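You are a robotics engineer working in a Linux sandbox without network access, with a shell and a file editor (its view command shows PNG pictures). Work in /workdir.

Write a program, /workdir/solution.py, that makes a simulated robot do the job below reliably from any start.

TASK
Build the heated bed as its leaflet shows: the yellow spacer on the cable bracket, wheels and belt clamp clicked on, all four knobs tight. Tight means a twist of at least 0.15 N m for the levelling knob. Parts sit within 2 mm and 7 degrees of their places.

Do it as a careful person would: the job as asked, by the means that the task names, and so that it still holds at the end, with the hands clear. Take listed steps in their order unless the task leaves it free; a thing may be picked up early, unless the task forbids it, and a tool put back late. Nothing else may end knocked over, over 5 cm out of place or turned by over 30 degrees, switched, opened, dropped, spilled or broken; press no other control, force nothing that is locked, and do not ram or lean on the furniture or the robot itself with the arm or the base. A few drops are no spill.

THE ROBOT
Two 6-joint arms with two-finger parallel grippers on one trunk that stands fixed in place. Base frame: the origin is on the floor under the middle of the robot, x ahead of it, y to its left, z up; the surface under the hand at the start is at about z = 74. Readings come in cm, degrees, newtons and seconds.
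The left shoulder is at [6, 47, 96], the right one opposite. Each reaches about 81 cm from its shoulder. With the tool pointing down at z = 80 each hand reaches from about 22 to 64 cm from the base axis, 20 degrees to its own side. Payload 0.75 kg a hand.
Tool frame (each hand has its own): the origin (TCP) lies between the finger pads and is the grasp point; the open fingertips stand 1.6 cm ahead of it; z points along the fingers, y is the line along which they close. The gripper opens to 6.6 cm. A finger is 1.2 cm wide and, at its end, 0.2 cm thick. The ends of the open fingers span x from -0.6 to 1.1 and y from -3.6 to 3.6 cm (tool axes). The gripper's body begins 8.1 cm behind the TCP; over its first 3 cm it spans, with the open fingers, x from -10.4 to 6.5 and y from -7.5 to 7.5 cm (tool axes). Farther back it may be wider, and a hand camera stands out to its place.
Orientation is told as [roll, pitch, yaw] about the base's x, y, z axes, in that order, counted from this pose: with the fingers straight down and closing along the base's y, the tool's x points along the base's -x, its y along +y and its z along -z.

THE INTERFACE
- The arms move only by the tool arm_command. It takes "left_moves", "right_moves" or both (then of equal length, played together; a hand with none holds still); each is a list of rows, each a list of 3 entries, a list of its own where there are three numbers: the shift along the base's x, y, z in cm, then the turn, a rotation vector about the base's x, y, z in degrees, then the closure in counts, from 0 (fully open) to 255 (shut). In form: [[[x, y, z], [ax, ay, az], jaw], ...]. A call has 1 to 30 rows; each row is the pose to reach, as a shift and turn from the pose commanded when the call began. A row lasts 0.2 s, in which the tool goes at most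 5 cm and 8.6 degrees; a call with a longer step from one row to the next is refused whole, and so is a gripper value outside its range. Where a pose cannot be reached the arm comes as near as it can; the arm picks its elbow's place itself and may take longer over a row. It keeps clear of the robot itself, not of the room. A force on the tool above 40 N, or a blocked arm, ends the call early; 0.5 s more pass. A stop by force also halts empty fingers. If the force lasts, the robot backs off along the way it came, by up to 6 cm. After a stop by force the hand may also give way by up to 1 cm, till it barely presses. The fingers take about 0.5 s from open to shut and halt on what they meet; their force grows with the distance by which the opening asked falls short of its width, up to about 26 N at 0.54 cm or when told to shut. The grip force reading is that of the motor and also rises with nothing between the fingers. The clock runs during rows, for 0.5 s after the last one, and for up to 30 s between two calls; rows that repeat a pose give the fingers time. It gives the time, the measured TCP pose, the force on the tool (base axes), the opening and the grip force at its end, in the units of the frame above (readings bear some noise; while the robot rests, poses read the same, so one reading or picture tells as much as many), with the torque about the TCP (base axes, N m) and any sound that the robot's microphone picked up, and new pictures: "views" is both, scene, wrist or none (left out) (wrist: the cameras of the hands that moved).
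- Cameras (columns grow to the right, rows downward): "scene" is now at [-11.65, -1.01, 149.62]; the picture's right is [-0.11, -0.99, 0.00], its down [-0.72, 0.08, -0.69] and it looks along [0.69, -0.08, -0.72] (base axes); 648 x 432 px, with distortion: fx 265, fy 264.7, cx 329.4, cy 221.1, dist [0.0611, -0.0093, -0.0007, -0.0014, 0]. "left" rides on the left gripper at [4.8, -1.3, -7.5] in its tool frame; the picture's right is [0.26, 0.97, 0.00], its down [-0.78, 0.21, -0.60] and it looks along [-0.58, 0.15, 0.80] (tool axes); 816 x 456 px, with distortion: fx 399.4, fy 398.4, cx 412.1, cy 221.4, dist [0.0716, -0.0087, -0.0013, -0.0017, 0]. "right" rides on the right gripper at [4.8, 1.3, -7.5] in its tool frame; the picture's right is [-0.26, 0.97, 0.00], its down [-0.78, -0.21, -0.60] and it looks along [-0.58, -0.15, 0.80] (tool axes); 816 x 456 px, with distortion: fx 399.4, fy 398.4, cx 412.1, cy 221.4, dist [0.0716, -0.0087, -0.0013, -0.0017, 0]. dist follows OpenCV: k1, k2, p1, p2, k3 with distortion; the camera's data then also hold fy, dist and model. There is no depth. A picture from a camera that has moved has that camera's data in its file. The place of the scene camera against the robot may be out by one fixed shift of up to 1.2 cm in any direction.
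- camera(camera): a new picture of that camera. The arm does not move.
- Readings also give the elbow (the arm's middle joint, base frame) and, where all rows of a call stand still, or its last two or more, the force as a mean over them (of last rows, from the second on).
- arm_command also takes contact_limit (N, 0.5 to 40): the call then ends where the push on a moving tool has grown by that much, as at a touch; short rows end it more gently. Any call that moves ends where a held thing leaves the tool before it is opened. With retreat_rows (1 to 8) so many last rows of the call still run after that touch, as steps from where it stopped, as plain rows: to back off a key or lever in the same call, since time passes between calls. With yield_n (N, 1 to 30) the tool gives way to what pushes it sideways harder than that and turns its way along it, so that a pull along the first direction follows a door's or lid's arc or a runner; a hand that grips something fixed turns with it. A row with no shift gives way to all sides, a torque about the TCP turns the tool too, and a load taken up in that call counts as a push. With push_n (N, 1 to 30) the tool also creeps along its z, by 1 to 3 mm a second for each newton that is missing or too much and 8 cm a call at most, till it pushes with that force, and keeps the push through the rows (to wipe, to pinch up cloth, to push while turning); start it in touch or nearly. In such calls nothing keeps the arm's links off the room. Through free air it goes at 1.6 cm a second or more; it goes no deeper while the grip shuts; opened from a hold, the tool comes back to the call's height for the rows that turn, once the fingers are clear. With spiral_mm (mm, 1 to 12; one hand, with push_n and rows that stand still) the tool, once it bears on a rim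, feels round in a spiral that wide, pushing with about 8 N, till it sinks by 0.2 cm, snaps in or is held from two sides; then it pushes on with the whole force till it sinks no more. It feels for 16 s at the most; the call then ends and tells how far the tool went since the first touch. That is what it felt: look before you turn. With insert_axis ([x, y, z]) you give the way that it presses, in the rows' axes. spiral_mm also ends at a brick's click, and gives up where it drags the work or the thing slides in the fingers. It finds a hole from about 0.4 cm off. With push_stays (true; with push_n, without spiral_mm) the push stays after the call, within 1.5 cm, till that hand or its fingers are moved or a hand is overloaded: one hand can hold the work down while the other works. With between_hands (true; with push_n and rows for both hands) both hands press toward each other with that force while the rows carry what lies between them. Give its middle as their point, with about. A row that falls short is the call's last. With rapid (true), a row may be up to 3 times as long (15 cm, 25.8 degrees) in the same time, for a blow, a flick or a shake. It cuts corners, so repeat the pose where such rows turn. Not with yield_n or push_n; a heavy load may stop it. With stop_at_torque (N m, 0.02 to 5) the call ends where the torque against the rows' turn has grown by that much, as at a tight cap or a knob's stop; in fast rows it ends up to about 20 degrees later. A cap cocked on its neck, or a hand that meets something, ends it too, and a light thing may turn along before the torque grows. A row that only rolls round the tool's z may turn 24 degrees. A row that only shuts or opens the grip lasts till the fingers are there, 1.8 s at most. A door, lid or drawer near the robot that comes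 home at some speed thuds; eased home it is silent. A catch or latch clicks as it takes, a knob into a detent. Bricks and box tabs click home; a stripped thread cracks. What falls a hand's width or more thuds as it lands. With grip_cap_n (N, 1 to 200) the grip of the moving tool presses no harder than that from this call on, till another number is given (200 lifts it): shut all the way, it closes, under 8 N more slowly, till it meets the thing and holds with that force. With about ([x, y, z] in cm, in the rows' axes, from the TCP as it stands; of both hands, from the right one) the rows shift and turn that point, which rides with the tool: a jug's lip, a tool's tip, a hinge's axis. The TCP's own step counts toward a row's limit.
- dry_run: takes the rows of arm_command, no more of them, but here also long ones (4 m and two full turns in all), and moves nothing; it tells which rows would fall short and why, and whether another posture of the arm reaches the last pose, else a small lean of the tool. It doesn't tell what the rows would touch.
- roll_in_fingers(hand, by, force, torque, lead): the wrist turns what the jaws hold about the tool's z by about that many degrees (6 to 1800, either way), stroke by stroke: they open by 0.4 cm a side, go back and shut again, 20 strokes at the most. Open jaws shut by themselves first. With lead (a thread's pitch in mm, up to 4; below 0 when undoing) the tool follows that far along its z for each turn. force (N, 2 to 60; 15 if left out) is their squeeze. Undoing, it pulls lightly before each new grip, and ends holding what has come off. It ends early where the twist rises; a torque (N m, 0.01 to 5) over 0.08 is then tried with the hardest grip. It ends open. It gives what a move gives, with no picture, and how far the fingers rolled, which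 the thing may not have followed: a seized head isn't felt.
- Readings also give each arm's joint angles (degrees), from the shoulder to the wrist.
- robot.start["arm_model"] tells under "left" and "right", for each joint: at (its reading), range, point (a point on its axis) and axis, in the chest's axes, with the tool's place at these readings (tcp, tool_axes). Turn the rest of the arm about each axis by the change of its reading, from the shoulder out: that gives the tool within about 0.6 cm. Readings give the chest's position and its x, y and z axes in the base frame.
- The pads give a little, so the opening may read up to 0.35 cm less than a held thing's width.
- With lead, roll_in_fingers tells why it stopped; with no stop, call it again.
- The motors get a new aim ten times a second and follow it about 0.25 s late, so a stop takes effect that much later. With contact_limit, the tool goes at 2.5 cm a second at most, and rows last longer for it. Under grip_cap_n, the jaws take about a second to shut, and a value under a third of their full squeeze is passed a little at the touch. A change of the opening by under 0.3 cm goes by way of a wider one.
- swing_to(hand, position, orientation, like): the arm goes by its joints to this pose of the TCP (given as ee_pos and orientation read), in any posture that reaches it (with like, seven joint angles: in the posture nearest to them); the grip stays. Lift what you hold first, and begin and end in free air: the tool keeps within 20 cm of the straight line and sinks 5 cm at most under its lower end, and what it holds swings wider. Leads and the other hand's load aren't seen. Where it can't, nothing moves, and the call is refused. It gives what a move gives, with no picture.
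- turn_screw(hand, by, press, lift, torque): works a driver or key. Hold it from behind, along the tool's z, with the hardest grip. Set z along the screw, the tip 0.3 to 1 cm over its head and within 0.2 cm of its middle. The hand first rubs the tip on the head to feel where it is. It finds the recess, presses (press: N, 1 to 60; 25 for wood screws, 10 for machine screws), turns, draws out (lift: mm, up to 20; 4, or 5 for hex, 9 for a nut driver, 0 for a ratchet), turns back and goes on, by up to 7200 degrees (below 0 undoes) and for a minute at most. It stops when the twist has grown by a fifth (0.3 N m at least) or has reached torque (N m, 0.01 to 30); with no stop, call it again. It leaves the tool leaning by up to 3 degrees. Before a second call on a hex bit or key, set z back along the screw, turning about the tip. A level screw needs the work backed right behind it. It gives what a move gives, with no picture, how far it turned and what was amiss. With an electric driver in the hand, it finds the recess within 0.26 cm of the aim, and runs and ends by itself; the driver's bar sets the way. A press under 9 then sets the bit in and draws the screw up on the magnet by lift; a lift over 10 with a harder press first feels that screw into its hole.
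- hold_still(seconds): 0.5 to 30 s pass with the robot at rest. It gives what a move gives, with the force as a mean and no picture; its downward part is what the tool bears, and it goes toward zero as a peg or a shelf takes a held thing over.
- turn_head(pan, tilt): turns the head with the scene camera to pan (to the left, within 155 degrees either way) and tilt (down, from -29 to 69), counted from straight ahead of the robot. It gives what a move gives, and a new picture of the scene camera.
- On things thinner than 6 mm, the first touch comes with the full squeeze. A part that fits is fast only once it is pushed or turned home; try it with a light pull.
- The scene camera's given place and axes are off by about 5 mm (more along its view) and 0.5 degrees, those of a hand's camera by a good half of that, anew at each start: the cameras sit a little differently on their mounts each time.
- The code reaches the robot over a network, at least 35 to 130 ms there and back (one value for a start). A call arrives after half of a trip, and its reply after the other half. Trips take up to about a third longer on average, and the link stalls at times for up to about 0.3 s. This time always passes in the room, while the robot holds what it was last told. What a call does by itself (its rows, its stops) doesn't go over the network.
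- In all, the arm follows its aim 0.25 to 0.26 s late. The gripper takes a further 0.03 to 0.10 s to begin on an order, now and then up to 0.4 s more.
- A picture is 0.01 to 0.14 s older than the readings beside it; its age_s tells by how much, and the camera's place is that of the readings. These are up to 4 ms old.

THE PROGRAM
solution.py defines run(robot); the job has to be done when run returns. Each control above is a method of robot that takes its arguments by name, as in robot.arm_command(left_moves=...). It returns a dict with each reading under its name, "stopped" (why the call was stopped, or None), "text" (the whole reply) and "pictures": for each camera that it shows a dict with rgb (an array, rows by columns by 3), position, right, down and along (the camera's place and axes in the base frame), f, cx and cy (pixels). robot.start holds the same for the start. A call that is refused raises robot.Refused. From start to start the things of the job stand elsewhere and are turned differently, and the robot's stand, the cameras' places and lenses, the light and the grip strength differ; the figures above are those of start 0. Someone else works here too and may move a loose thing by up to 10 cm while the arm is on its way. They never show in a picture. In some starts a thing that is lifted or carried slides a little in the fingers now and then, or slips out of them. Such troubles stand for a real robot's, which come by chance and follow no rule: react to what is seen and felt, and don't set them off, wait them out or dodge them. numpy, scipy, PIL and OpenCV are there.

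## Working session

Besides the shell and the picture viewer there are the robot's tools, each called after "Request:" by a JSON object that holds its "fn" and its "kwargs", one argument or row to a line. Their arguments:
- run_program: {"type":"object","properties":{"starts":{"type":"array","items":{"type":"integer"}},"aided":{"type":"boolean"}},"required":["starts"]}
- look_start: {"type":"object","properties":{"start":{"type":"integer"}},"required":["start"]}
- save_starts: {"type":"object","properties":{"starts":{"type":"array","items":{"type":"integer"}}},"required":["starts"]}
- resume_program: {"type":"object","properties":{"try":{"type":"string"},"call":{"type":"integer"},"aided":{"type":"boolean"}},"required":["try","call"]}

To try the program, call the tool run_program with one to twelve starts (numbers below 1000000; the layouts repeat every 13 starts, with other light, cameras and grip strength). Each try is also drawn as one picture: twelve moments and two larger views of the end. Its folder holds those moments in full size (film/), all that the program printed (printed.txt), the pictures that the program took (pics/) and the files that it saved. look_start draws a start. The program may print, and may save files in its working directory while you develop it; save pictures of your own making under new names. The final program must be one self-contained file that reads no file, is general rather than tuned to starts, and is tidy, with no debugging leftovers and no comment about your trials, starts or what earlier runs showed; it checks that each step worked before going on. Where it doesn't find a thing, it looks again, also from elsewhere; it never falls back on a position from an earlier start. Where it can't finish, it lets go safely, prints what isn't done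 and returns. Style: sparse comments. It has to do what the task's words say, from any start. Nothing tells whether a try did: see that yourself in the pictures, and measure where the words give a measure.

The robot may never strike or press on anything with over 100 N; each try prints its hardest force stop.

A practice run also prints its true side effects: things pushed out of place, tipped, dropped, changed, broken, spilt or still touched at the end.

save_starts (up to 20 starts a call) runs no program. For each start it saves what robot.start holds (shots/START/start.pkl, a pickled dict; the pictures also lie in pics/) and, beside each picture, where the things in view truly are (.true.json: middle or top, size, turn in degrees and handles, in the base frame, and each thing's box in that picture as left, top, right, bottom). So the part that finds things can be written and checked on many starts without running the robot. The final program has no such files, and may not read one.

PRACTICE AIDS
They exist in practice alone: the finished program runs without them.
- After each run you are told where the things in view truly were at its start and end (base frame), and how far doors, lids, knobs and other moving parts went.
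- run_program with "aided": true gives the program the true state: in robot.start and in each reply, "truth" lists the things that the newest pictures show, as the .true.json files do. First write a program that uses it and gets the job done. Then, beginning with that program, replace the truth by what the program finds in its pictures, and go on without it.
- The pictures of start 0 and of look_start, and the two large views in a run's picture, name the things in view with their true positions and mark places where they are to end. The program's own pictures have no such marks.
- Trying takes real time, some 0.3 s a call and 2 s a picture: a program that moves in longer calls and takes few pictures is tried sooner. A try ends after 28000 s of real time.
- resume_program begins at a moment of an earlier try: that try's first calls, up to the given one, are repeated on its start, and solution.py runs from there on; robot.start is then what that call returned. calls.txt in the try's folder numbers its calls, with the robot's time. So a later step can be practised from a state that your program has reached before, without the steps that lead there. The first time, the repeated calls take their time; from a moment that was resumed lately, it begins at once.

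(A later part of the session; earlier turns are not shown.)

```bash
cd /workdir; cat src/s6_calib.py src/s7_world.py src/s8_job.py
```

```text
# ---------------------------------------------------------------- calibration

CALIBRATION_SPREAD = np.r_[1.5, 0.4, 0.4, 3, 3, 3, [0.4] * 3, [0.4] * 3, 0.3, 0.3, 0.15]


def fit_plate(view, guess, radius, others=()):
    """The plate near the guess, with a search wide enough for a camera that is off by the radius."""
    starts = [nudged(guess, np.r_[0, 0, 0, 0, 0, a * radius]) for a in (-1.2, -0.6, 0, 0.6, 1.2)]
    found = sweep(view, PLATE, starts, grid(radius, radius / 14), max(1.5, round(0.6 * radius)), others)
    if not found:
        return Fit(guess)
    prior = belief(radius / 3, radius)
    spans = [s for s in (16, 12, 8, 4) if s <= 4 * radius]
    rough = fit(view, PLATE, found[0][1], prior, guess, spans, others).T
    return fit(view, PLATE, rough, prior, guess, (3, 2, 2, 1.5), others)


def solve_calibration(arms, sights, plate):
    """Joint offsets, camera mounts and base shifts that bring all sights of the plate together."""
    def residuals(x):
        T = nudged(plate, np.r_[x[0], x[1], 0, 0, 0, x[2]])
        errors = [x[:3] / 3]
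        for k, arm in enumerate(arms):
            arm.calibrate(x[3 + 15 * k:18 + 15 * k])
            errors.append(arm.calibration / CALIBRATION_SPREAD)
        for arm, q, seen, weight in sights:
            errors.append(weight @ difference(inv(arm.tool_at(q) @ arm.mount) @ T, seen))
        return np.concatenate(errors)

    start = np.concatenate([np.zeros(3)] + [arm.calibration for arm in arms])
    x = least_squares(residuals, start, loss="soft_l1", f_scale=1.5, max_nfev=25).x
    errors = norm(residuals(x)[len(x):].reshape(-1, 6), axis=1)
    return nudged(plate, np.r_[x[0], x[1], 0, 0, 0, x[2]]), errors


def sight_of(arm, view, found):
    spread = inv(found.information + belief(2, 5)) + np.diag(np.square([0.02] * 3 + [0.08] * 3))
    frame = np.kron(np.eye(2), view.camera[:3, :3].T)
    weight = np.linalg.cholesky(inv(frame @ spread @ frame.T)).T
    return arm, arm.motors(), inv(view.camera) @ found.T, weight


# ---------------------------------------------------------------- the table

CELL, MAP_CORNER, MAP_SIZE = 0.2, np.array([10.0, -65.0]), (400, 650)


def cells(points):
    index = np.rint((np.asarray(points)[..., :2] - MAP_CORNER) / CELL).astype(np.int32)
    return np.clip(index, 0, np.array(MAP_SIZE, np.int32) - 1)


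def on_map(layer, points):
    index = cells(points)
    return layer[index[..., 0], index[..., 1]]


def grown(layer, margin):
    size = 2 * int(round(margin / CELL)) + 1
    return cv2.dilate(layer, cv2.getStructuringElement(cv2.MORPH_ELLIPSE, (size, size)))


def relief(things):
    """The height of the things over each cell of the table, 0 where there is none."""
    heights = np.zeros(MAP_SIZE, np.float32)
    solids = [apply(thing.T, corners) for thing in things for corners in thing.shape.corners]
    for corners in sorted(solids, key=lambda c: c[:, 2].max()):
        cv2.fillConvexPoly(heights, cv2.convexHull(cells(corners)[:, ::-1].copy()), float(corners[:, 2].max()))
    return heights


class Thing:
    def __init__(self, kind, T, shape=None):
        self.kind, self.T, self.shape = kind, T, shape or kind.shape

    @property
    def middle(self):
        return apply(self.T, self.kind.middle)


class Room:
    """Tells how well a gripper fits between the things."""

    MARGINS = (0.2, 0.5, 1.0)

    def __init__(self, things):
        heights = relief(things)
        self.layers = [grown(heights, margin) for margin in self.MARGINS]

    def space(self, points):
        """0 where the points would hit something, up to 3 where they stay well clear."""
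        return sum(bool(np.all(points[:, 2] > on_map(layer, points) + 0.08)) for layer in self.layers)


class Seat:
    """A part's place on the bed, and how far above it the part first meets its peg."""

    def __init__(self, name, kind, T, entry):
        self.name, self.kind, self.T, self.entry = name, kind, T, entry
        self.filled = False

    def turns(self):
        period = self.kind.period or 15
        return [self.T @ flat(0, 0, 0, yaw) for yaw in range(0, 360, period)]


def leaflet_steps():
    deck = PLATE_TOP + TALL_SPACER.height

    def on_screw(name, kind, k, z):
        return Seat(name, kind, flat(*SCREWS[k], z), SCREW_TOP - z)

    return [
        [on_screw("the bracket", BRACKET, 0, PLATE_TOP)],
        [on_screw("the yellow spacer", SHORT_SPACER, 0, deck - SHORT_SPACER.height)]
        + [on_screw(f"orange spacer {k}", TALL_SPACER, k, PLATE_TOP) for k in (1, 2, 3)],
        [Seat("the carriage", CARRIAGE, flat(0, 0, deck), SCREW_TOP - deck)],
        [Seat(f"wheel {k + 1}", WHEEL, flat(*STUDS[k], deck + STUD_SHOULDER), STUD_TOP - STUD_SHOULDER)
         for k in range(4)],
        [Seat("the belt clamp", CLAMP, flat(0, 0, deck + CARRIAGE_TOP), PIN_TOP - CARRIAGE_TOP)],
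        [on_screw(f"knob {k + 1}", KNOB, k, deck + CARRIAGE_TOP) for k in range(4)],
    ]


# ---------------------------------------------------------------- handling

class Handler:
    """Knows where the things are, and takes them from place to place."""

    def __init__(self, robot):
        self.link = Link(robot)
        self.arms = Arm(self.link, "left"), Arm(self.link, "right")
        self.bed, self.loose = None, []
        self.bare = np.ones(MAP_SIZE, np.uint8)
        self.active = None

    def things(self, *left_out):
        return [thing for thing in [self.bed, *self.loose] if thing not in left_out]

    def screens(self, thing):
        return [(other.shape, other.T, 0.1) for other in self.things(thing)
                if other is self.bed or thing is self.bed or norm(other.middle - thing.middle) < other.kind.radius + 9]

    def park(self, arm):
        arm.travel(arm.posed(np.array([32.0, -40.0 * arm.side, 96.0])))

    def use(self, arm):
        if self.active not in (None, arm):
            self.park(self.active)
        self.active = arm

    # ------------------------------------------------------------ looking

    def refit(self, view, thing, radius, angle, tilt=0.4, rise=0.1):
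        """The thing's pose in the view, given that it is within about the radius and the angle of where it was."""
        others, T = self.screens(thing), thing.T
        distance = norm(view.eye - T[:3, 3]) if thing.kind in KINDS else view.eye[2] - T[2, 3]
        blur = float(np.clip(round(radius * 40 / distance), 1.5, 4))
        middle = pose(thing.kind.middle if thing.kind else (0, 0, 0))
        step = min(8.0, 3 * blur * distance / 400 / np.radians(norm(np.vstack(thing.shape.corners), axis=1).max()))
        turns = sorted(np.arange(-int(angle / step), int(angle / step) + 1) * step, key=abs)
        starts = [T @ middle @ flat(0, 0, 0, a) @ inv(middle) for a in turns]
        prior = belief([radius, radius, rise], [tilt, tilt, max(angle, 0.3)])
        return search(view, thing.shape, starts, grid(radius, max(radius / 20, 0.04)), blur, prior, None, others)

    def track_bed(self, view, radius, angle):
        found = self.refit(view, self.bed, radius, angle, tilt=0.25)
        say('  bed', difference(found.T, self.bed.T), round(found.match, 2), found.count)
        if found.match < 0.4 or found.count < 15:
            return None
        self.bed.T = flat(*found.T[:2, 3], TABLE, yaw_of(found.T))
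        return found.T

    def track(self, view, thing, radius, angle):
        tilted = thing.kind is CARRIAGE
        angle = min(angle, thing.kind.period / 2)
        found = self.refit(view, thing, radius, angle, tilt=3 if tilted else 0.5, rise=0.5 if tilted else 0.02)
        say('  track', thing.kind.name, difference(found.T, thing.T), round(found.match, 2), found.count)
        if found.match < 0.5 or found.count < 25:
            return False
        thing.T = found.T if tilted else flat(*found.T[:2, 3], thing.T[2, 3], yaw_of(found.T))
        return True

    def track_load(self, arm, view, radius=0.3):
        """Updates how the load sits in the fingers."""
        thing, axes = arm.load, arm.tool[:3, :3]
        view.screens = [(shape, T, -0.03) for shape, T, _ in view.screens]
        guess = arm.tool @ arm.held
        prior = belief([0.3, 0.15, 0.1], [2, 4, 5 if thing.kind is KNOB else 1.5], axes)
        lever = np.eye(6)
        lever[:3, 3:] = np.radians(np.cross(np.eye(3), guess[:3, :3] @ thing.kind.grip).T)
        found = search(view, thing.shape, [guess], grid(radius, 0.04, axes.T[:2]), 1.5, lever.T @ prior @ lever, guess)
        view.screens = [(shape, T, arm.doubt) for shape, T, _ in view.screens]
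        say('  load', difference(inv(arm.tool) @ found.T, arm.held), round(found.match, 2), found.count)
        if found.match < 0.4:
            return False
        arm.held, thing.T = inv(arm.tool) @ found.T, found.T
        return True

    # ------------------------------------------------------------ choosing grips

    @staticmethod
    def opening(kind):
        return min(OPEN, kind.width + 1.8)

    def rate(self, arm, tool, points, room, slack=0.0):
        """The cost of a tool pose, or None where it is out of reach or hits something."""
        if not (arm.reaches(tool, REACH - 0.3 + slack) and arm.reaches(shifted(tool, 6 * UP), REACH + 0.4 + slack)):
            return None
        points = apply(tool, points) + slack * UP
        space = room.space(points) if points[-600:, 2].min() > TABLE + 1 else 0
        q = arm.solve(tool)
        strain = max(0.0, stretch(arm.side, tool) - 57.5)
        return (3 - space) ** 2 * 5 + abs(q[5]) / 25 + abs(q[3]) / 10 + 2 * strain if space else None

    def grips(self, arm, thing, leans, room, skews=(0,)):
        """The possible ways to take the thing, as (cost, tool pose in its frame)."""
        kind = thing.kind
        points = gripper_points(kind.width, self.opening(kind))
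        for lean, facing, skew in itertools.product(leans, kind.headings, skews):
            hold = kind.hold(facing + skew, lean)
            cost = self.rate(arm, thing.T @ hold, points, room)
            if cost is not None:
                yield cost + abs(lean) + abs(skew) / 2, hold

    def ends(self, arm, kind, hold, places, room, slack=0.0):
        """The places that suit this grip, best first, as (cost, place)."""
        points = gripper_points(kind.width, kind.width + 1.0)
        rated = [(self.rate(arm, place @ hold, points, room, slack), place) for place in places]
        return sorted([item for item in rated if item[0] is not None], key=lambda item: item[0])

    def cleared(self, arm, tool):
        return tool[0, 3] > 38 or arm.allowed(tool)

    def direct(self, thing, seat, check=True):
        """The cheapest way to bring the thing to its seat in one grip, as (cost, arm, hold), or None."""
        room, best = Room(self.things(thing)), None
        places = [self.bed.T @ T for T in seat.turns()]
        leans = range(-thing.kind.lean, thing.kind.lean + 1, 5)
        options = sorted([(cost, arm.side, k, arm, hold) for arm in self.arms
                          for k, (cost, hold) in enumerate(self.grips(arm, thing, leans, room))])
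        hopeless = set()
        for cost, side, _, arm, hold in options:
            if best and cost >= best[0]:
                break
            if thing.kind.period <= 30 and (side, round(hold[2, 2], 3)) in hopeless:
                continue
            ends = self.ends(arm, thing.kind, hold, places, room)
            if not ends:
                hopeless.add((side, round(hold[2, 2], 3)))
            elif (not best or cost + ends[0][0] < best[0]) and (not check or self.cleared(arm, thing.T @ hold)):
                best = cost + ends[0][0], arm, hold
        return best

    # ------------------------------------------------------------ taking and leaving

    def pick(self, arm, thing, hold):
        kind = thing.kind
        self.use(arm)
        arm.set_jaw(OPEN)
        expected = thing.T
        for back, radius, angle in ((9.0, 2.0, 25), (4.5, 0.5, 5))[kind is not CARRIAGE:]:
            above = thing.T @ hold @ pose((0, 0, -back))
            arm.travel(shifted(above, max(0.0, 0.9 * back - (above - thing.T @ hold)[2, 3]) * UP))
            if not self.track(arm.look(), thing, max(radius, 1.2), max(angle, 15)):
                raise Trouble(f"the {kind.name} is not where it was seen")
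        if not kind.period:
            thing.T = flat(*thing.T[:3, 3], yaw_of(expected))
        tool = thing.T @ hold
        arm.set_jaw(self.opening(kind))
        tip = np.array([kind.pinch, 0, FINGERTIP])
        arm.settle(tool, tip, [0.2, 0.2, 0.15, 2, 2, 2])
        arm.grip(0)
        say('  gripped', arm.width, 'tips', apply(arm.tool, tip) - apply(thing.T, kind.grip))
        if abs(arm.width + 0.12 - kind.width) > 0.45:
            raise Trouble(f"the fingers missed the {kind.name}")
        held = inv(arm.tool) @ thing.T
        held[1, 3] -= apply(held, kind.grip)[1]
        arm.load, arm.held = thing, held
        arm.move(shifted(arm.tool, 3 * UP), step=1.0, rest=0)

    def release(self, arm):
        kind = arm.load.kind
        arm.load.T, arm.load = arm.tool @ arm.held, None
        arm.grip(kind.width + 1.0)
        arm.move(shifted(arm.tool, (kind.height + 1.0) * UP), step=1.0, rest=0)

    def put(self, arm, place):
        thing = arm.load
        tool = place @ inv(arm.held)
        arm.travel(shifted(tool, 3 * UP))
        arm.move(shifted(tool, -0.1 * UP), step=0.6)
        for _ in range(3):
            gap = (arm.tool - tool)[2, 3]
            say('  put gap', gap)
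            if gap < 0.12:
                break
            arm.send([joints(arm.side, shifted(arm.aim, -(gap + 0.1) * UP))] * 2)
        self.release(arm)
        thing.T = flat(*thing.T[:2, 3], place[2, 3], yaw_of(thing.T))

    def mate(self, arm, seat):
        """Brings the load over its peg and down until it has entered."""
        thing, kind = arm.load, seat.kind
        room = Room(self.things(thing))
        ends = self.ends(arm, kind, inv(arm.held), [self.bed.T @ T for T in seat.turns()], room, 0.5)
        place = next((place for _, place in ends if self.cleared(arm, place @ inv(arm.held))), None)
        if place is None:
            raise Trouble(f"{seat.name} cannot be reached with this grip")
        home = inv(self.bed.T) @ place

        def tool_at(bed, height):
            return shifted(bed @ home, height * UP) @ inv(arm.held)

        arm.travel(tool_at(self.bed.T, seat.entry + 3.5))
        view = arm.look()
        self.track_load(arm, view, 0.5)
        bed = self.track_bed(view, 0.8, 3)
        yaw = {CARRIAGE: 0.3, BRACKET: 1.0, CLAMP: 1.5}.get(kind, 6.0)
        tolerance = [0.07, 0.07, 0.2, 2.5, 2.5, yaw]
        trim, aimed = None, None
        for attempt, offset in enumerate([(0, 0), (0, 0), (0, 0), *circle((0, 0), 0.12, 5), *circle((0, 0), 0.22, 7)]):
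            bed = self.bed.T if bed is None else bed
            hover = shifted(tool_at(bed, seat.entry + 0.45), (*offset, 0))
            aimed = hover if aimed is None else aimed
            trim = None if trim is None else trim + arm.solve(aimed) - arm.solve(hover)
            trim, aimed = arm.settle(hover, arm.held[:3, 3], tolerance, trim=trim), hover
            if attempt:
                arm.land(hover, trim, 0, sink=1.05, rise=2.45)
                off = difference(arm.tool @ arm.held, bed @ home)
                say('  peck', off, arm.read('force'), 'IN' if off[2] < seat.entry - 0.3 else 'BLOCKED')
                if off[2] < seat.entry - 0.3 or kind is KNOB:
                    return bed @ home
                arm.land(hover, trim, 0)
            view = arm.look()
            self.track_load(arm, view, 0.15)
            bed = self.track_bed(view, 0.4 if attempt else 0.15, 1.5 if attempt else 0.5)
        raise Trouble(f"{seat.name} would not go on")
```

```bash
cd /workdir; cat dev/build.sh dev/harness.py dev/e4.py dev/h2.py dev/e10.py dev/dv.py dev/show.py dev/lay.py; python3 dev/lay.py
```

```text
#!/bin/bash
cd /workdir; cat src/s*.py dev/harness.py $(for f in "$@"; do echo dev/$f.py; done) > solution.py; python3 -m py_compile solution.py


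# ---- dev harness
import pickle,time,json
np.set_printoptions(suppress=True,precision=2,linewidth=200)
LOG=[]
def say(*a): print(f'[{len(LOG)}]',*a,file=open('out.txt','a'))
class Logged:
    def __init__(s,robot): s.r=robot;s.start=robot.start;s.Refused=robot.Refused
    def __getattr__(s,name):
        def f(**kw):
            r=getattr(s.r,name)(**kw)
            LOG.append(dict(name=name,kw=kw,r={k:v for k,v in r.items() if k!='pictures'},pics={c:{k:v for k,v in p.items() if k!='rgb'} for c,p in r.get('pictures',{}).items()}))
            if r.get('stopped'): say('STOPPED',name,str(r['stopped'])[:110])
            for c,p in r.get('pictures',{}).items(): cv2.imwrite(f'p{len(LOG)-1:03d}_{c}.png',p['rgb'][:,:,::-1])
            return r
        return f
_look=Arm.look
def _look2(self):
    v=_look(self);LOG[-1].update(camera=v.camera,tool=self.tool,calibration=self.calibration.copy(),mount=self.mount);return v
Arm.look=_look2
def save(): pickle.dump(LOG,open('log.pkl','wb'))
def extra(reply):
    return ' | '.join(l for l in reply['text'].split('\n') if not l.startswith(('left_','right_','chest','head pan','t:','left joints','right joints')))
def truth_of(link,name): return [t for t in link.reply.get('truth',[]) if name in t['name']]
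def state(arm,tag,T=None):
    say(tag,'t',arm.link.reply['t'],'tool',arm.tool[:3,3],'' if T is None else f'err {difference(arm.tool,T)}','F',arm.read('force'),'T',arm.read('wrist_torque'),'w',arm.width,extra(arm.link.reply))
def run(robot):
    try: main(Logged(robot))
    finally: save()
_search=search
def search(view,shape,starts,shifts,blur,prior,mean=None,others=()):
    f=_search(view,shape,starts,shifts,blur,prior,mean,others)
    if hasattr(view,'n'): LOG[view.n].setdefault('fits',[]).append((f.T,f.match,f.count)+tuple(a.astype(np.float32) for a in edges_in(view,shape,f.T,others)[2:4]))
    return f
def _look3(self):
    v=_look2(self);v.n=len(LOG)-1;return v
Arm.look=_look3
def park(arm):
    T=arm.tool;arm.move(shifted(T,[0,0,max(0,90-T[2,3])]),arm.posed(np.array([32,-38.*arm.side,98])))
def calib(link,arms,plate):
    sights=[]
    for arm in arms:
        for k,(roll,lean,dist) in enumerate([(0,0,32),(0,-18,24),(0,20,22),(-75,0,28),(-150,15,24),(75,0,28),(150,15,24)]):
            T=arm.viewing(plate[:3,3],dist,roll,lean)
            if T is None or T[2,3]<83: say('skip',k);continue
            st=arm.move(T);v=arm.look();f=fit_plate(v,plate,6 if k<2 else 2)
            if f.match>.3:
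                sights.append(sight_of(arm,v,f));plate,e=solve_calibration(arms,sights,plate)
            say(arm.name,k,st,round(f.match,2),f.count,difference(f.T,plate),'e',e[-1].round(1))
        arm.doubt=.12;say(arm.calibration);park(arm)
    say('plate',plate[:3,3],yaw_of(plate),e.round(1))
    return plate
def restore(robot,run):
    link=Link(robot);plate,ds=pickle.load(open(f'/workdir/runs/{run}/state.pkl','rb'));arms=[]
    for d in ds:
        a=Arm.__new__(Arm);a.__dict__.update(d);a.link=link;a.habits=np.zeros((2,6));arms.append(a)
    return link,arms[0],arms[1],plate
def land(arm,T,lift=1.5,bias=None,wiggle=(1,0,1,1,0,1),depth=0,**opt):
    bias=np.zeros(6) if bias is None else bias
    q=arm.solve(T);top=arm.solve(shifted(T,lift*UP));way=np.array([1,1,1,1,np.sign(q[4]-top[4]),1.])
    w=1.4*np.array(wiggle);end=arm.solve(shifted(T,-depth*UP))
    pts=[top-w,top-w,top-w/2,top]+[top+(end-top)*s for s in np.linspace(0,1,int((lift+depth)/.5)+1)[1:]]
    cmds=[p-arm.lag(p,way)-bias for p in pts]
    for c in cmds[:4]: c[[1,4]]-=2*arm.FRICTION[[1,4]]*way[[1,4]]
    arm.way=way;return arm.send(cmds+cmds[-1:],**opt)
def settle(arm,T,tol=.1,tries=4,lift=1.5):
    bias=np.zeros(6);w=(1,0,1,1,0,1)
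    for k in range(tries):
        land(arm,T,lift,bias,w);e=arm.motors()-arm.solve(T);d=difference(arm.tool,T);say('  land',d,'q',e)
        if norm(d[:2])<tol and abs(d[2])<1.5*tol: break
        w=np.array([1,0,1,1,0,1])*(np.abs(e)>[.05,0,.15,.12,0,.3]);bias+=.8*e*np.maximum(w,[0,1,0,0,1,0])
    return bias
def locate(arm,shape,T,radius=1.0,yaws=(0,)):
    v=arm.look();T=sweep(v,shape,[nudged(T,[0,0,0,0,0,a]) for a in yaws],grid(radius,.05),1.5)[0][1]
    return fit(v,shape,T,belief([.5,.5,.1],[.3,.3,5]),spans=(4,3,2,2))
def in_hand(arm,shape,held):
    v=arm.look();T=arm.tool@held;ax=arm.tool[:3,:3]
    T=sweep(v,shape,[T],grid(.5,.04,ax.T[:2]),1.5)[0][1]
    f=fit(v,shape,T,belief([.3,.3,.3],[2,3,3],ax),spans=(4,3,2,2));return v,f
NAMES=dict(bracket=BRACKET,short=SHORT_SPACER,tall=TALL_SPACER,carriage=CARRIAGE,wheel=WHEEL,clamp=CLAMP,knob=KNOB)
def from_truth(job,truth,shift):
    for t in truth:
        for n,k in NAMES.items():
            if n in t['name'] and 'rest' not in t['name']:
                T=flat(*(np.array(t['centre'][:2])+shift),74,t['yaw'])@pose(-k.middle*[1,1,0])
                if k is CARRIAGE: T[2,3]=t['centre'][2]-1.05
                job.loose.append(Thing(k,T))
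class Pk(pickle.Pickler):
    def persistent_id(s,o):
        if isinstance(o,Link): return 'link'
        if isinstance(o,Kind): return 'k%d'%KINDS.index(o)
        if isinstance(o,type) and globals().get(o.__name__) is o and o.__module__==Kind.__module__: return 'c'+o.__name__
def checkpoint(job,tag=''):
    import copyreg
    n=BASE+len(LOG);Pk(open(f'ck{n}.pkl','wb')).dump(flatten(job));say('CHECK',n,tag,'t',job.link.reply['t'])
def flatten(o,memo=None):
    memo={} if memo is None else memo
    if isinstance(o,(Link,Kind)): return o
    if type(o).__module__==Kind.__module__ and hasattr(o,'__dict__'):
        if id(o) not in memo:
            memo[id(o)]=d={'__cls__':type(o).__name__};d.update({k:flatten(v,memo) for k,v in o.__dict__.items()})
        return memo[id(o)]
    if isinstance(o,(list,tuple)): return type(o)(flatten(v,memo) for v in o)
    if isinstance(o,dict): return {k:flatten(v,memo) for k,v in o.items()}
    return o
def inflate(o,memo):
    if isinstance(o,dict) and '__cls__' in o:
        if id(o) not in memo:
            c=globals()[o['__cls__']];memo[id(o)]=x=c.__new__(c);x.__dict__.update({k:inflate(v,memo) for k,v in o.items() if k!='__cls__'})
        return memo[id(o)]
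    if isinstance(o,(list,tuple)): return type(o)(inflate(v,memo) for v in o)
    if isinstance(o,dict): return {k:inflate(v,memo) for k,v in o.items()}
    return o
BASE=0
def resume(robot,run,n):
    global BASE
    import glob
    BASE=n;link=Link(robot);u=pickle.Unpickler(open(glob.glob(f'/workdir/runs/{run}*')[0]+f'/ck{n}.pkl','rb'))
    u.persistent_load=lambda p:link if p=='link' else KINDS[int(p[1:])]
    return inflate(u.load(),{})
def done(job,arm,seat,place):
    thing=arm.load or job.last;tool=place@inv(arm.held)
    if arm.load: job.release(arm)
    arm.set_jaw(OPEN);arm.move(shifted(tool,4*UP));v=arm.look()
    job.track_bed(v,.8,3);thing.T=job.bed.T@seat.T@flat(0,0,0,yaw_of(inv(job.bed.T@seat.T)@place));f=job.refit(v,thing,.3,3,1,.3)
    say(' seat',seat.name,difference(inv(job.bed.T)@f.T,seat.T),round(f.match,2))
    job.loose.remove(thing);seat.filled=True;job.bed.shape=job.bed.shape.joined(thing.shape,inv(job.bed.T)@thing.T)
def info(arm,place,tag): say('  ',tag,difference(arm.tool@arm.held,place),arm.read('force'),arm.read('wrist_torque'),arm.width,extra(arm.link.reply))
def slide(job,arm,seat,place):
    arm.move(shifted(place@inv(arm.held),-.1*UP),step=.5);info(arm,place,'slid')
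def click(job,arm,seat,place):
    slide(job,arm,seat,place);q=joints(arm.side,arm.aim)
    for f in (5,10,15,20,25):
        arm.press(q,f);info(arm,place,f'press {f}')
        if 'click' in job.link.reply['text']: break
    arm.press(q,0);info(arm,place,'eased')
def screw(job,arm,seat,place):
    info(arm,place,'pecked');q=joints(arm.side,arm.aim);say(q)
    for k in range(2):
        qs=[q+np.array([0,0,0,0,0,arm.side*a]) for a in (15,30,45,60)];q=qs[-1];arm.send(qs+qs[-1:]);info(arm,place,'turned')
    job.last=arm.load;arm.load=None
    for k in range(4):
        r=job.link.call('roll_in_fingers',hand=arm.name,by=1800,lead=0.7,torque=0.22);info(arm,place,'rolled');arm.forget_aim()
    arm.set_jaw(OPEN)
def main(robot):
    link,L,R,plate=restore(robot,'009_start0')
    job=Handler.__new__(Handler);job.link=link;job.arms=(L,R);L.load=R.load=None;job.bed=Thing(None,plate,PLATE);job.loose=[];job.active=None
    from_truth(job,json.load(open('/workdir/shots/0/pics/000_scene.true.json'))['things'],[.45,-.05]);job.steps=leaflet_steps()
    for seats,finish in zip(job.steps,(slide,slide,slide,click,click,screw)):
      while any(not s.filled for s in seats):
        if job.active: job.park(job.active)
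        plans=[(job.direct(t,seat),t,seat) for seat in seats if not seat.filled for t in job.loose if t.kind is seat.kind];plans=[p for p in plans if p[0]]
        if not plans: say('no plan',[s.name for s in seats if not s.filled]);break
        (cost,arm,hold),thing,seat=min(plans,key=lambda p:p[0][0]);say(seat.name,arm.name,cost,thing.T[:3,3],arm.solve(thing.T@hold))
        job.pick(arm,thing,hold)
        try: place=job.mate(arm,seat)
        except Trouble as e:
            say(e)
            if finish is not screw: raise
        finish(job,arm,seat,place);done(job,arm,seat,place)
"dev helpers: loads src/*.py into this namespace"
import glob,pickle,json,sys,os,time
for _f in sorted(glob.glob('/workdir/src/s*.py')): exec(compile(open(_f).read(),_f,'exec'))
from mont import mont
np.set_printoptions(suppress=True,precision=3,linewidth=180)
def rpy2R(a): return Rotation.from_euler('xyz',a,degrees=True).as_matrix()@TOOL_DOWN
def pics_of(run):
    run=run if run.startswith('/') else glob.glob(f'/workdir/runs/{run}*')[0]
    out=[];last={}
    for i,e in enumerate(pickle.load(open(run+'/log.pkl','rb'))):
        last={**last,**e['r']};e['r']=last
        for c,p in e['pics'].items():
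            f=f'{run}/p{i:03d}_{c}.png'
            if not os.path.exists(f): continue
            d=dict(i=i,cam=c,file=f,meta=p,r=e['r'],e=e)
            if c!='scene' and c+'_ee_pos' in e['r']:
                d['side']=1 if c=='right' else -1;d['tool']=pose(e['r'][c+'_ee_pos'],rpy2R(e['r'][c+'_orientation']));d['width']=e['r'][c+'_width']
            out.append(d)
    return out
def picture(d): return dict(d['meta'],rgb=cv2.imread(d['file'])[:,:,::-1].copy())
def truth(start):
    seen={}
    for c in ['scene','left','right']:
        for t in json.load(open(f'/workdir/shots/{start}/pics/000_{c}.true.json'))['things']: seen[(t['name'],tuple(t['centre']))]=t
    return list(seen.values())
def draw(view,items,zoom=1,crop=None,gamma=0.7,flip=True,others=(),label=''):
    im=(255*view.rgb[:,:,::-1]**gamma).astype(np.uint8)
    E=[edges_in(view,s,T,others) for s,T in items]
    x0=y0=0
    if crop is not None:
        if isinstance(crop,int):
            c=np.vstack([e[2] for e in E]) if sum(len(e[2]) for e in E) else np.array([[400,200]]);c=(c.min(0)+c.max(0))/2;crop=(int(c[0]-crop/2),int(c[1]-crop/2),crop,crop)
        x0,y0,w,h=crop;im=cv2.copyMakeBorder(im,600,600,600,600,cv2.BORDER_CONSTANT)[y0+600:y0+600+h,x0+600:x0+600+w]
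    im=cv2.resize(im,None,fx=zoom,fy=zoom,interpolation=cv2.INTER_CUBIC)
    for e,col in zip(E,itertools.cycle([(0,255,0),(255,0,255),(0,255,255),(255,255,0)])):
        for p,n in zip(e[2],e[3]):
            q=(p-[x0,y0]+.5)*zoom-.5;t=n[::-1]*[1,-1]*1.5
            cv2.line(im,tuple(np.rint((q-t)*16).astype(int)),tuple(np.rint((q+t)*16).astype(int)),col,1,cv2.LINE_AA,4)
    im=im[::-1,::-1].copy() if flip else im
    if label: cv2.putText(im,label,(3,14),0,0.45,(0,255,255),1,cv2.LINE_AA)
    return im

def lview(d):
    "view of a picture logged with its calibrated camera"
    e=d['e']
    return View(picture(d),e['camera'],[(finger_shape(d.get('width',6.6)),e['tool'],0.12)] if 'tool' in e else [])
def crop(v,p,half=60,zoom=4,gamma=0.7,flip=True):
    c=v.project(np.array(p,float));return draw(v,[],zoom,(int(c[0]-half),int(c[1]-half),2*half,2*half),gamma,flip)
def sheet(ims,cols,name='/workdir/pics/a.png'):
    h=max(i.shape[0] for i in ims);w=max(i.shape[1] for i in ims);rows=-(-len(ims)//cols);S=np.zeros((rows*h,cols*w,3),np.uint8)
    for k,i in enumerate(ims): S[k//cols*h:k//cols*h+i.shape[0],k%cols*w:k%cols*w+i.shape[1]]=i
    cv2.imwrite(name,S);print('wrote',name,S.shape)
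def mask_of(v,z=30):
    u,w=np.meshgrid(np.arange(v.size[0]),np.arange(v.size[1]));p=np.c_[(np.c_[u.ravel(),w.ravel()]-v.K[:2,2])/v.K[[0,1],[0,1]],np.ones(u.size)]*z
    return v.shows(apply(v.camera,p)).reshape(u.shape)
def outline(im,m,col=(0,0,255),flip=True):
    m=m[::-1,::-1] if flip else m
    cv2.drawContours(im,cv2.findContours(np.ascontiguousarray(m).astype(np.uint8),cv2.RETR_LIST,cv2.CHAIN_APPROX_NONE)[0],-1,col,1);return im
def shown(d,zoom=1,box=None,gamma=.7,last=4):
    "a logged picture with the fits that were made in it"
    v=View(picture(d));im=(255*v.rgb[:,:,::-1]**gamma).astype(np.uint8);x0=y0=0
    if box: x0,y0,w,h=box;x0,y0=816-x0-w,456-y0-h;im=im[y0:y0+h,x0:x0+w]
    im=cv2.resize(im,None,fx=zoom,fy=zoom,interpolation=cv2.INTER_CUBIC if zoom>1 else cv2.INTER_AREA);F=d['e'].get('fits',[])[-last:]
    for f,col in zip(F,itertools.cycle([(0,255,0),(255,0,255),(0,255,255),(255,255,0)])):
        for p,n in zip(f[3],f[4]):
            q=(p-[x0,y0]+.5)*zoom-.5;t=n[::-1]*[1,-1]*1.5
            cv2.line(im,tuple(np.rint((q-t)*16).astype(int)),tuple(np.rint((q+t)*16).astype(int)),col,1,cv2.LINE_AA,4)
    if d['cam']!='scene': im=im[::-1,::-1].copy()
    cv2.putText(im,f"{d['i']+1} {d['cam'][0]} "+' '.join(f'{f[1]:.2f}/{f[2]}' for f in F),(3,14),0,0.45,(0,255,255),1,cv2.LINE_AA);return im
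"show.py run cols zoom [x,y,w,h] n n n   (n = number printed by say just after the look)"
from dv import *
a=sys.argv[1:];P={d['i']+1:d for d in pics_of(a[0])};box=None
if ',' in a[3]: box=tuple(map(int,a.pop(3).split(',')))
sheet([shown(P[min(P,key=lambda k:abs(k-int(n)))],float(a[2]),box) for n in a[3:]],int(a[1]))
from dv import *
col={'short':(0,220,220),'tall':(0,140,255),'wheel':(0,0,0),'knob':(0,0,220),'clamp':(0,160,0),'bracket':(255,80,0),'plate':(0,0,0),'carriage':(140,140,140),'rest':(90,160,200)}
def kind_of(t):
    k=[k for k in col if k in t['name']];return 'rest' if 'rest' in t['name'] else (k[0] if k else None)
def layout(things,label=''):
    s=4.4;im=np.full((int(66*s),int(100*s),3),255,np.uint8);px=lambda q:np.rint(np.c_[(52-np.atleast_2d(q)[:,1])*s,(82-np.atleast_2d(q)[:,0])*s]).astype(np.int32)
    for sd in (1,-1):
        for r,c in ((59,(200,200,200)),(69,(200,200,255))): cv2.circle(im,tuple(px(shoulder(sd))[0]),int(r*s),c,1,cv2.LINE_AA)
    for t in things:
        k=kind_of(t);c=np.array(t['centre']);T=flat(*c,t['yaw']);sx,sy=t['size'][0]/2,t['size'][1]/2
        if k=='carriage':
            for i in (1,-1): cv2.polylines(im,[px(apply(T,[[8.5,8.5*i,0],[-8.5,-8.5*i,0]]))],0,col[k],7,cv2.LINE_AA)
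            cv2.polylines(im,[px(apply(T,[[0,3,0],[0,-3,0]]))],0,(255,255,0),2,cv2.LINE_AA)
        elif k in('short','tall','wheel','knob'): cv2.circle(im,tuple(px(c)[0]),int(sx*s+.5),col[k],-1,cv2.LINE_AA)
        else:
            cv2.polylines(im,[px(apply(T,np.c_[rectangle(-sx,sx,-sy,sy),np.zeros(4)]))],1,col.get(k,(255,0,255)),1,cv2.LINE_AA)
            if k=='plate':
                for j,q in enumerate(px(apply(T,np.c_[SCREWS,np.zeros(4)]))): cv2.circle(im,tuple(q),3 if j==0 else 1,(255,0,0),-1)
            if k=='bracket': cv2.polylines(im,[px(apply(T,[[1.2,.3,0],[1.2,2.9,0]]))],0,col[k],5)
    cv2.putText(im,label,(3,14),0,.5,(0,0,0),1);cv2.rectangle(im,(0,0),im.shape[1::-1],(0,0,0));return im
if __name__=='__main__':
    sheet([layout(truth(S),str(S)) for S in range(13)],4)
    print({t['name'] for S in range(13) for t in truth(S)})
wrote /workdir/pics/a.png (1160, 1760, 3)
{'rail wheel', 'short bed spacer', 'cable bracket', 'belt clamp', 'levelling knob', 'bed carriage', 'heated bed plate', 'tall bed spacer'}
```

View /workdir/start0/pics/000_scene.png

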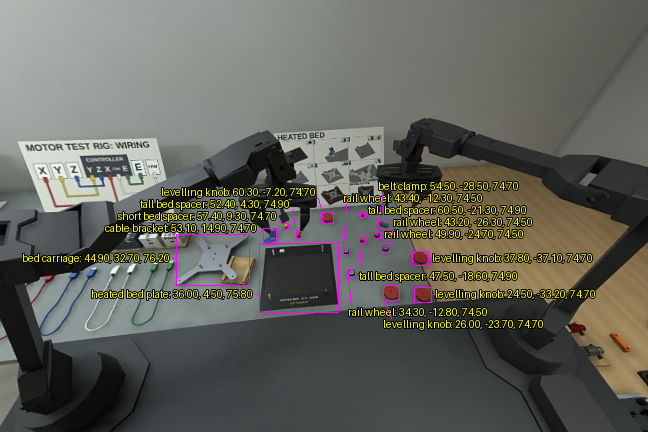

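View /workdir/pics/a.png

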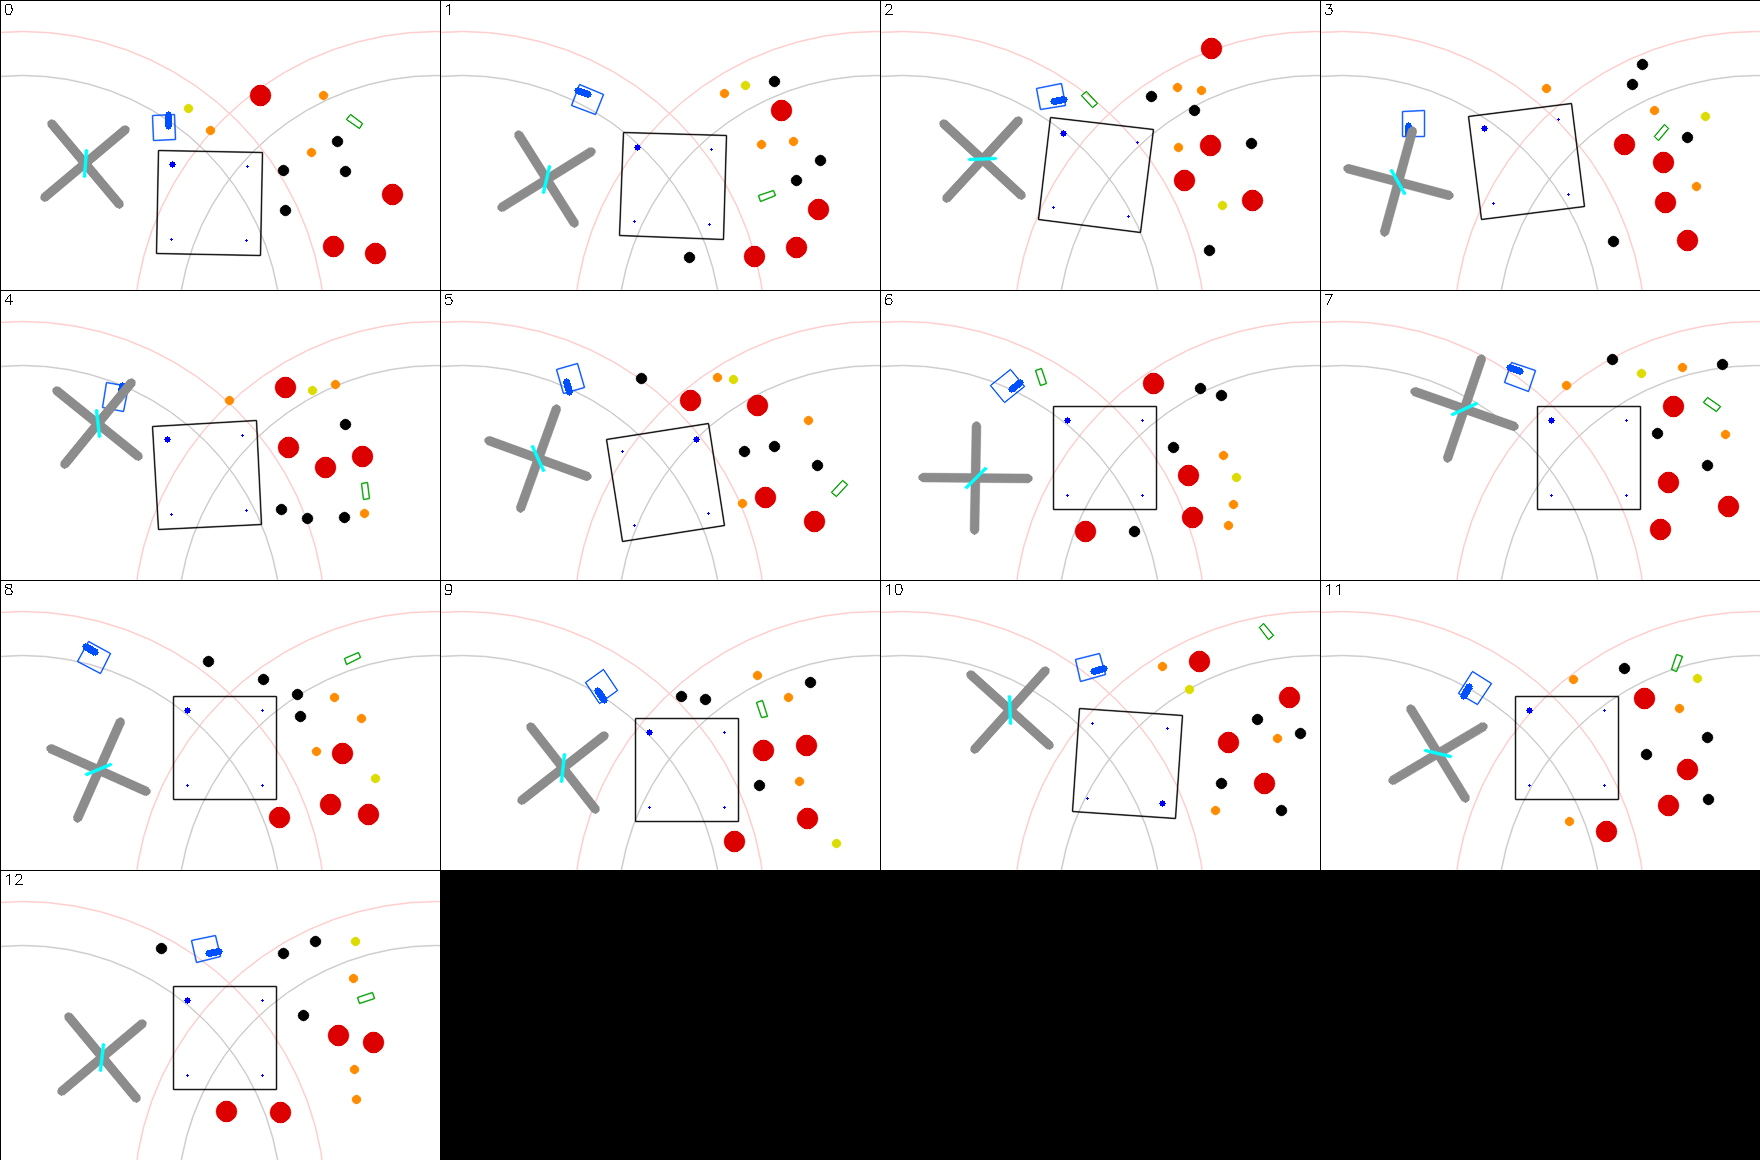

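```bash
cd /workdir; grep -v " land " runs/019_start0/out.txt | tail -75; ls runs; ls shots
```

```text
[210]   load [-0.01 -0.    0.01  0.11 -0.12 -0.01] 0.81 102
[210]   bed [ 0.03  0.02  0.03 -0.08 -0.07 -0.22] 0.57 360
[211]   peck [-0.03 -0.06  0.42  0.08 -0.25  0.32] [-1.7 -4.   2.1] IN
[212]    slid [ 0.05  0.07  0.17  0.17 -0.29  0.22] [-1.5 -7.2  1.7] [-0.09  0.04  0.02] 2.19 
[213]    press 5 [ 0.05  0.08  0.05  0.11 -0.15 -0.06] [1.5 2.6 8.8] [-0.13  0.05 -0.01] 2.19 heard: snap
[214]    press 10 [ 0.05  0.09  0.04  0.2   0.02 -0.13] [ 2.4  4.4 14.5] [-0.2  -0.01  0.03] 2.17 
[215]    press 15 [ 0.03  0.07  0.04 -0.03  0.47 -0.25] [-1.7 -5.3 15. ] [ 0.11 -0.12  0.03] 2.17 
[216]    press 20 [ 0.02  0.08  0.02  0.1   0.51 -0.34] [ 2.4  1.4 21. ] [-0.08 -0.06  0.01] 2.17 
[217]    press 25 [-0.02  0.03 -0.12  0.    0.78 -0.51] [-1.1 -6.7 21.5] [ 0.25 -0.2   0.03] 2.17 
[218]    eased [ 0.    0.03 -0.14 -0.08  0.38 -0.38] [-2.9 -6.6  0.8] [ 0.17  0.14 -0.03] 2.17 
[222]   bed [ 0.03  0.03  0.01 -0.24  0.08 -0.06] 0.59 507
[222]  seat wheel 4 [-0.02  0.01  0.03 -0.07  0.03 15.06] 0.85
[223] no plan ['wheel 1']
[224] the belt clamp right 24.137671370799133 [ 54.95 -28.55  74.  ] [ 19.93  44.33  81.32   5.26  46.93 -41.7 ]
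[226]   track belt clamp [-0.16 -0.39 -0.02 -2.1  -0.04 -0.32] 0.71 101
[229]   gripped 1.32 tips [0.16 0.06 0.09]
[233]   load [-0.16 -0.07  0.14  0.63  1.2   1.24] 0.6 100
[233]   bed [-0.14 -0.08  0.01 -0.4   0.42 -0.21] 0.68 328
[238]   load [-0.01 -0.    0.04 -0.41  0.26 -0.14] 0.64 99
[238]   bed [-0.01  0.03  0.01 -0.34  0.42  0.05] 0.65 334
[241]   peck [-0.    0.    0.1   0.88  1.16 -0.23] [2.2 2.6 1.7] IN
[242]    slid [ 0.07  0.02  0.1   0.18 -0.08 -0.19] [ -5.7 -13.3   2.4] [0.06 0.02 0.09] 1.32 
[243]    press 5 [ 0.01  0.02 -0.04  0.12  0.62 -0.66] [ -3.3 -11.5   5.2] [0.05 0.08 0.11] 1.32 heard: snap
[244]    press 10 [ 0.01  0.03 -0.04  0.57  1.15 -0.86] [-0.8 -5.6 11.6] [ 0.   -0.17  0.04] 1.32 
[245]    press 15 [ 0.01  0.04 -0.04  0.94  1.38 -1.  ] [ 4.7  4.5 16.7] [-0.26 -0.12  0.14] 1.32 
[246]    press 20 [-0.02  0.05 -0.05  0.99  2.18 -1.36] [-2.2 -7.5 20. ] [ 0.12 -0.31  0.14] 1.32 
[247]    press 25 [-0.05  0.06 -0.05  1.36  2.6  -1.5 ] [-1.1 -9.5 24. ] [ 0.12 -0.28  0.12] 1.32 
[248]    eased [ 0.    0.04 -0.08  0.25  0.22 -0.27] [2.9 9.3 4.6] [-0.15  0.39 -0.08] 1.32 
[252]   bed [ 0.03 -0.01  0.01 -0.39  0.31 -0.1 ] 0.67 537
[252]  seat the belt clamp [-0.01 -0.08  0.09 -1.48 -1.21 -0.38] 0.9
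[257] knob 3 right 1.3021677889832732 [ 26.45 -23.75  74.  ] [ 50.    20.79 129.02  -2.37  30.9   -6.7 ]
[259]   track knob [-0.13  0.05  0.09  0.76 -0.88  0.24] 0.61 124
[261]   gripped 4.46 tips [ 0.1   0.03 -0.06]
[265]   load [ 0.  0.  0. -0.  0. -0.] 0.0 0
[265]   bed [-0.08  0.11  0.13  0.01  0.28  0.17] 0.59 934
[267]   load [0. 0. 0. 0. 0. 0.] 0.0 0
[267]   bed [-0.04 -0.02  0.12  0.01  0.28 -0.  ] 0.61 831
[268]   peck [ 0.03  0.    0.55 -0.22  0.06 -0.14] [-1.2  1.   2.7] IN
[268]    pecked [ 0.03  0.    0.55 -0.22  0.06 -0.14] [-1.2  1.   2.7] [-0.09  0.03  0.06] 4.46 
[268] [ 65.84  40.    80.84  -1.78  59.02 -13.41]
[269]    turned [ -0.06   0.09   0.33  -0.63   0.32 -60.28] [-0.9 -1.8  0.1] [ 0.32 -0.14  0.08] 4.46 
[270]    turned [  -0.1     0.3     0.27   -1.22    0.4  -120.39] [-1.1 -0.8  2.8] [ 0.55 -0.34  0.09] 4.46 
[271] STOPPED roll_in_fingers the twist at the wrist rose to the torque asked for
[271]    rolled [  0.33   0.53  -2.2    2.5    0.34 172.02] [0.6 1.6 1.9] [-0.1   0.05  0.43] 6.6 fingers rolled: 50.0 | strokes: 3 | stopped: the twist at the wrist rose to the torque asked for
[272] STOPPED roll_in_fingers the twist at the wrist rose to the torque asked for
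[272]    rolled [  0.22   0.53  -2.21   3.79  -0.02 171.08] [-0.4  0.1 -0.1] [-0.09  0.04  0.48] 6.28 fingers rolled: 0.0 | strokes: 2 | stopped: the twist at the wrist rose to the torque asked for
[273] STOPPED roll_in_fingers the twist at the wrist rose to the torque asked for
[273]    rolled [  0.02   0.51  -2.26   5.3   -0.63 170.  ] [ 0.4  0.8 -0.2] [-0.05  0.04  0.45] 6.25 fingers rolled: 0.0 | strokes: 2 | stopped: the twist at the wrist rose to the torque asked for
[274] STOPPED roll_in_fingers the twist at the wrist rose to the torque asked for
[274]    rolled [ -0.06   0.66  -2.34   6.28  -1.87 169.04] [ 1.4  0.2 -0.1] [-0.07  0.05  0.51] 6.22 fingers rolled: 0.0 | strokes: 2 | stopped: the twist at the wrist rose to the torque asked for
[277]   bed [-0.68  0.81  0.14 -0.09  0.18 -3.18] 0.6 1140
[277]  seat knob 3 [  0.26   0.05   0.87  -0.12   6.12 -48.72] 0.73
[279] knob 2 right 2.5513316337038114 [ 38.25 -37.15  74.  ] [ 18.23  23.76 122.88  -2.37  34.07   8.52]
[281]   track knob [-0.3  -0.16  0.07 -0.44 -0.65  0.39] 0.66 124
[283]   gripped 4.46 tips [0.13 0.01 0.  ]
[286]   load [ 0.   -0.05 -0.03  0.7  -0.13  0.19] 0.93 124
[286]   bed [ 0.02 -0.2   0.05 -0.16  0.08  0.03] 0.74 248
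[288]   load [ 0.09  0.   -0.13  0.18  1.19  0.47] 0.0 0
[288]   bed [-0.01  0.02  0.06 -0.2   0.05 -0.1 ] 0.74 177
[289]   peck [ 0.04  0.03  0.97  0.47  0.08 -1.5 ] [-0.3 -0.4  6.6] BLOCKED
[289]    pecked [ 0.04  0.03  0.97  0.47  0.08 -1.5 ] [-0.3 -0.4  6.6] [-0.2   0.14  0.05] 4.46 
[289] [51.48 59.63 42.25 -0.99 77.88  5.56]
[290]    turned [ -0.02   0.08   0.33  -0.92   0.96 -61.51] [-1.3 -1.1  6.6] [0.19 0.09 0.12] 4.46 
[291]    turned [   0.21    0.31    0.32   -1.93    1.23 -121.38] [-8.  -8.3  0.5] [ 0.34 -0.6   0.06] 4.46 
[292] STOPPED roll_in_fingers the twist at the wrist rose to the torque asked for
[292]    rolled [   0.57    0.38   -0.66   -5.22    2.09 -168.68] [ 0.3 -0.9  2.9] [-0.01  0.12  0.47] 6.6 fingers rolled: 8.0 | strokes: 2 | stopped: the twist at the wrist rose to the torque asked for
[293] STOPPED roll_in_fingers the twist at the wrist rose to the torque asked for
[293]    rolled [   0.9     0.36   -0.75   -7.8     3.76 -169.86] [-1.  -1.1  2.1] [ 0.12 -0.08  0.29] 6.6 fingers rolled: 0.0 | strokes: 2 | stopped: the twist at the wrist rose to the torque asked for
[294] STOPPED roll_in_fingers the force on the tool changed by as much as was asked; the commanded pose is now the measured one
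[294]    rolled [   0.31    0.56    2.11  -10.57    3.96 -169.29] [ 6.6  9.3 -1.4] [ 0.14 -0.09 -0.01] 6.6 stopped: the force on the tool changed by as much as was asked; the commanded pose is now the measured one | fingers rolled: 0.0 | strokes: 1
[295] STOPPED roll_in_fingers the jaws are shut, and hold nothing
[295]    rolled [   0.22    0.57    2.65  -11.09    3.82 -169.23] [-7.3 -8.6  0.1] [ 0.09 -0.07  0.  ] 0.0 fingers rolled: 0.0 | strokes: 0 | stopped: the jaws are shut, and hold nothing
[298]   bed [ 0.86  0.54  0.03 -0.32  0.32 -1.98] 0.61 216
[298]  seat knob 2 [ 0.06 -0.16  0.51 -0.22 -0.14 39.11] 0.68
[299] no plan ['knob 1', 'knob 4']
002_start0
003_start0
004_start0
005_start0
005_start1
005_start5
005_start9
006_start1
007_start1
007_start5
008_start2
009_start0
010_start0
011_start0
012_start0
013_start0
014_start0
015_start0
016_start0
017_start0
018_start0
019_start0
0
1
10
11
12
2
3
4
5
6
7
8
9
```

```bash
cd /workdir/dev; python3 show.py 019 2 1 259 265 267 286 288 298
```

```text
wrote /workdir/pics/a.png (1368, 1632, 3)
```

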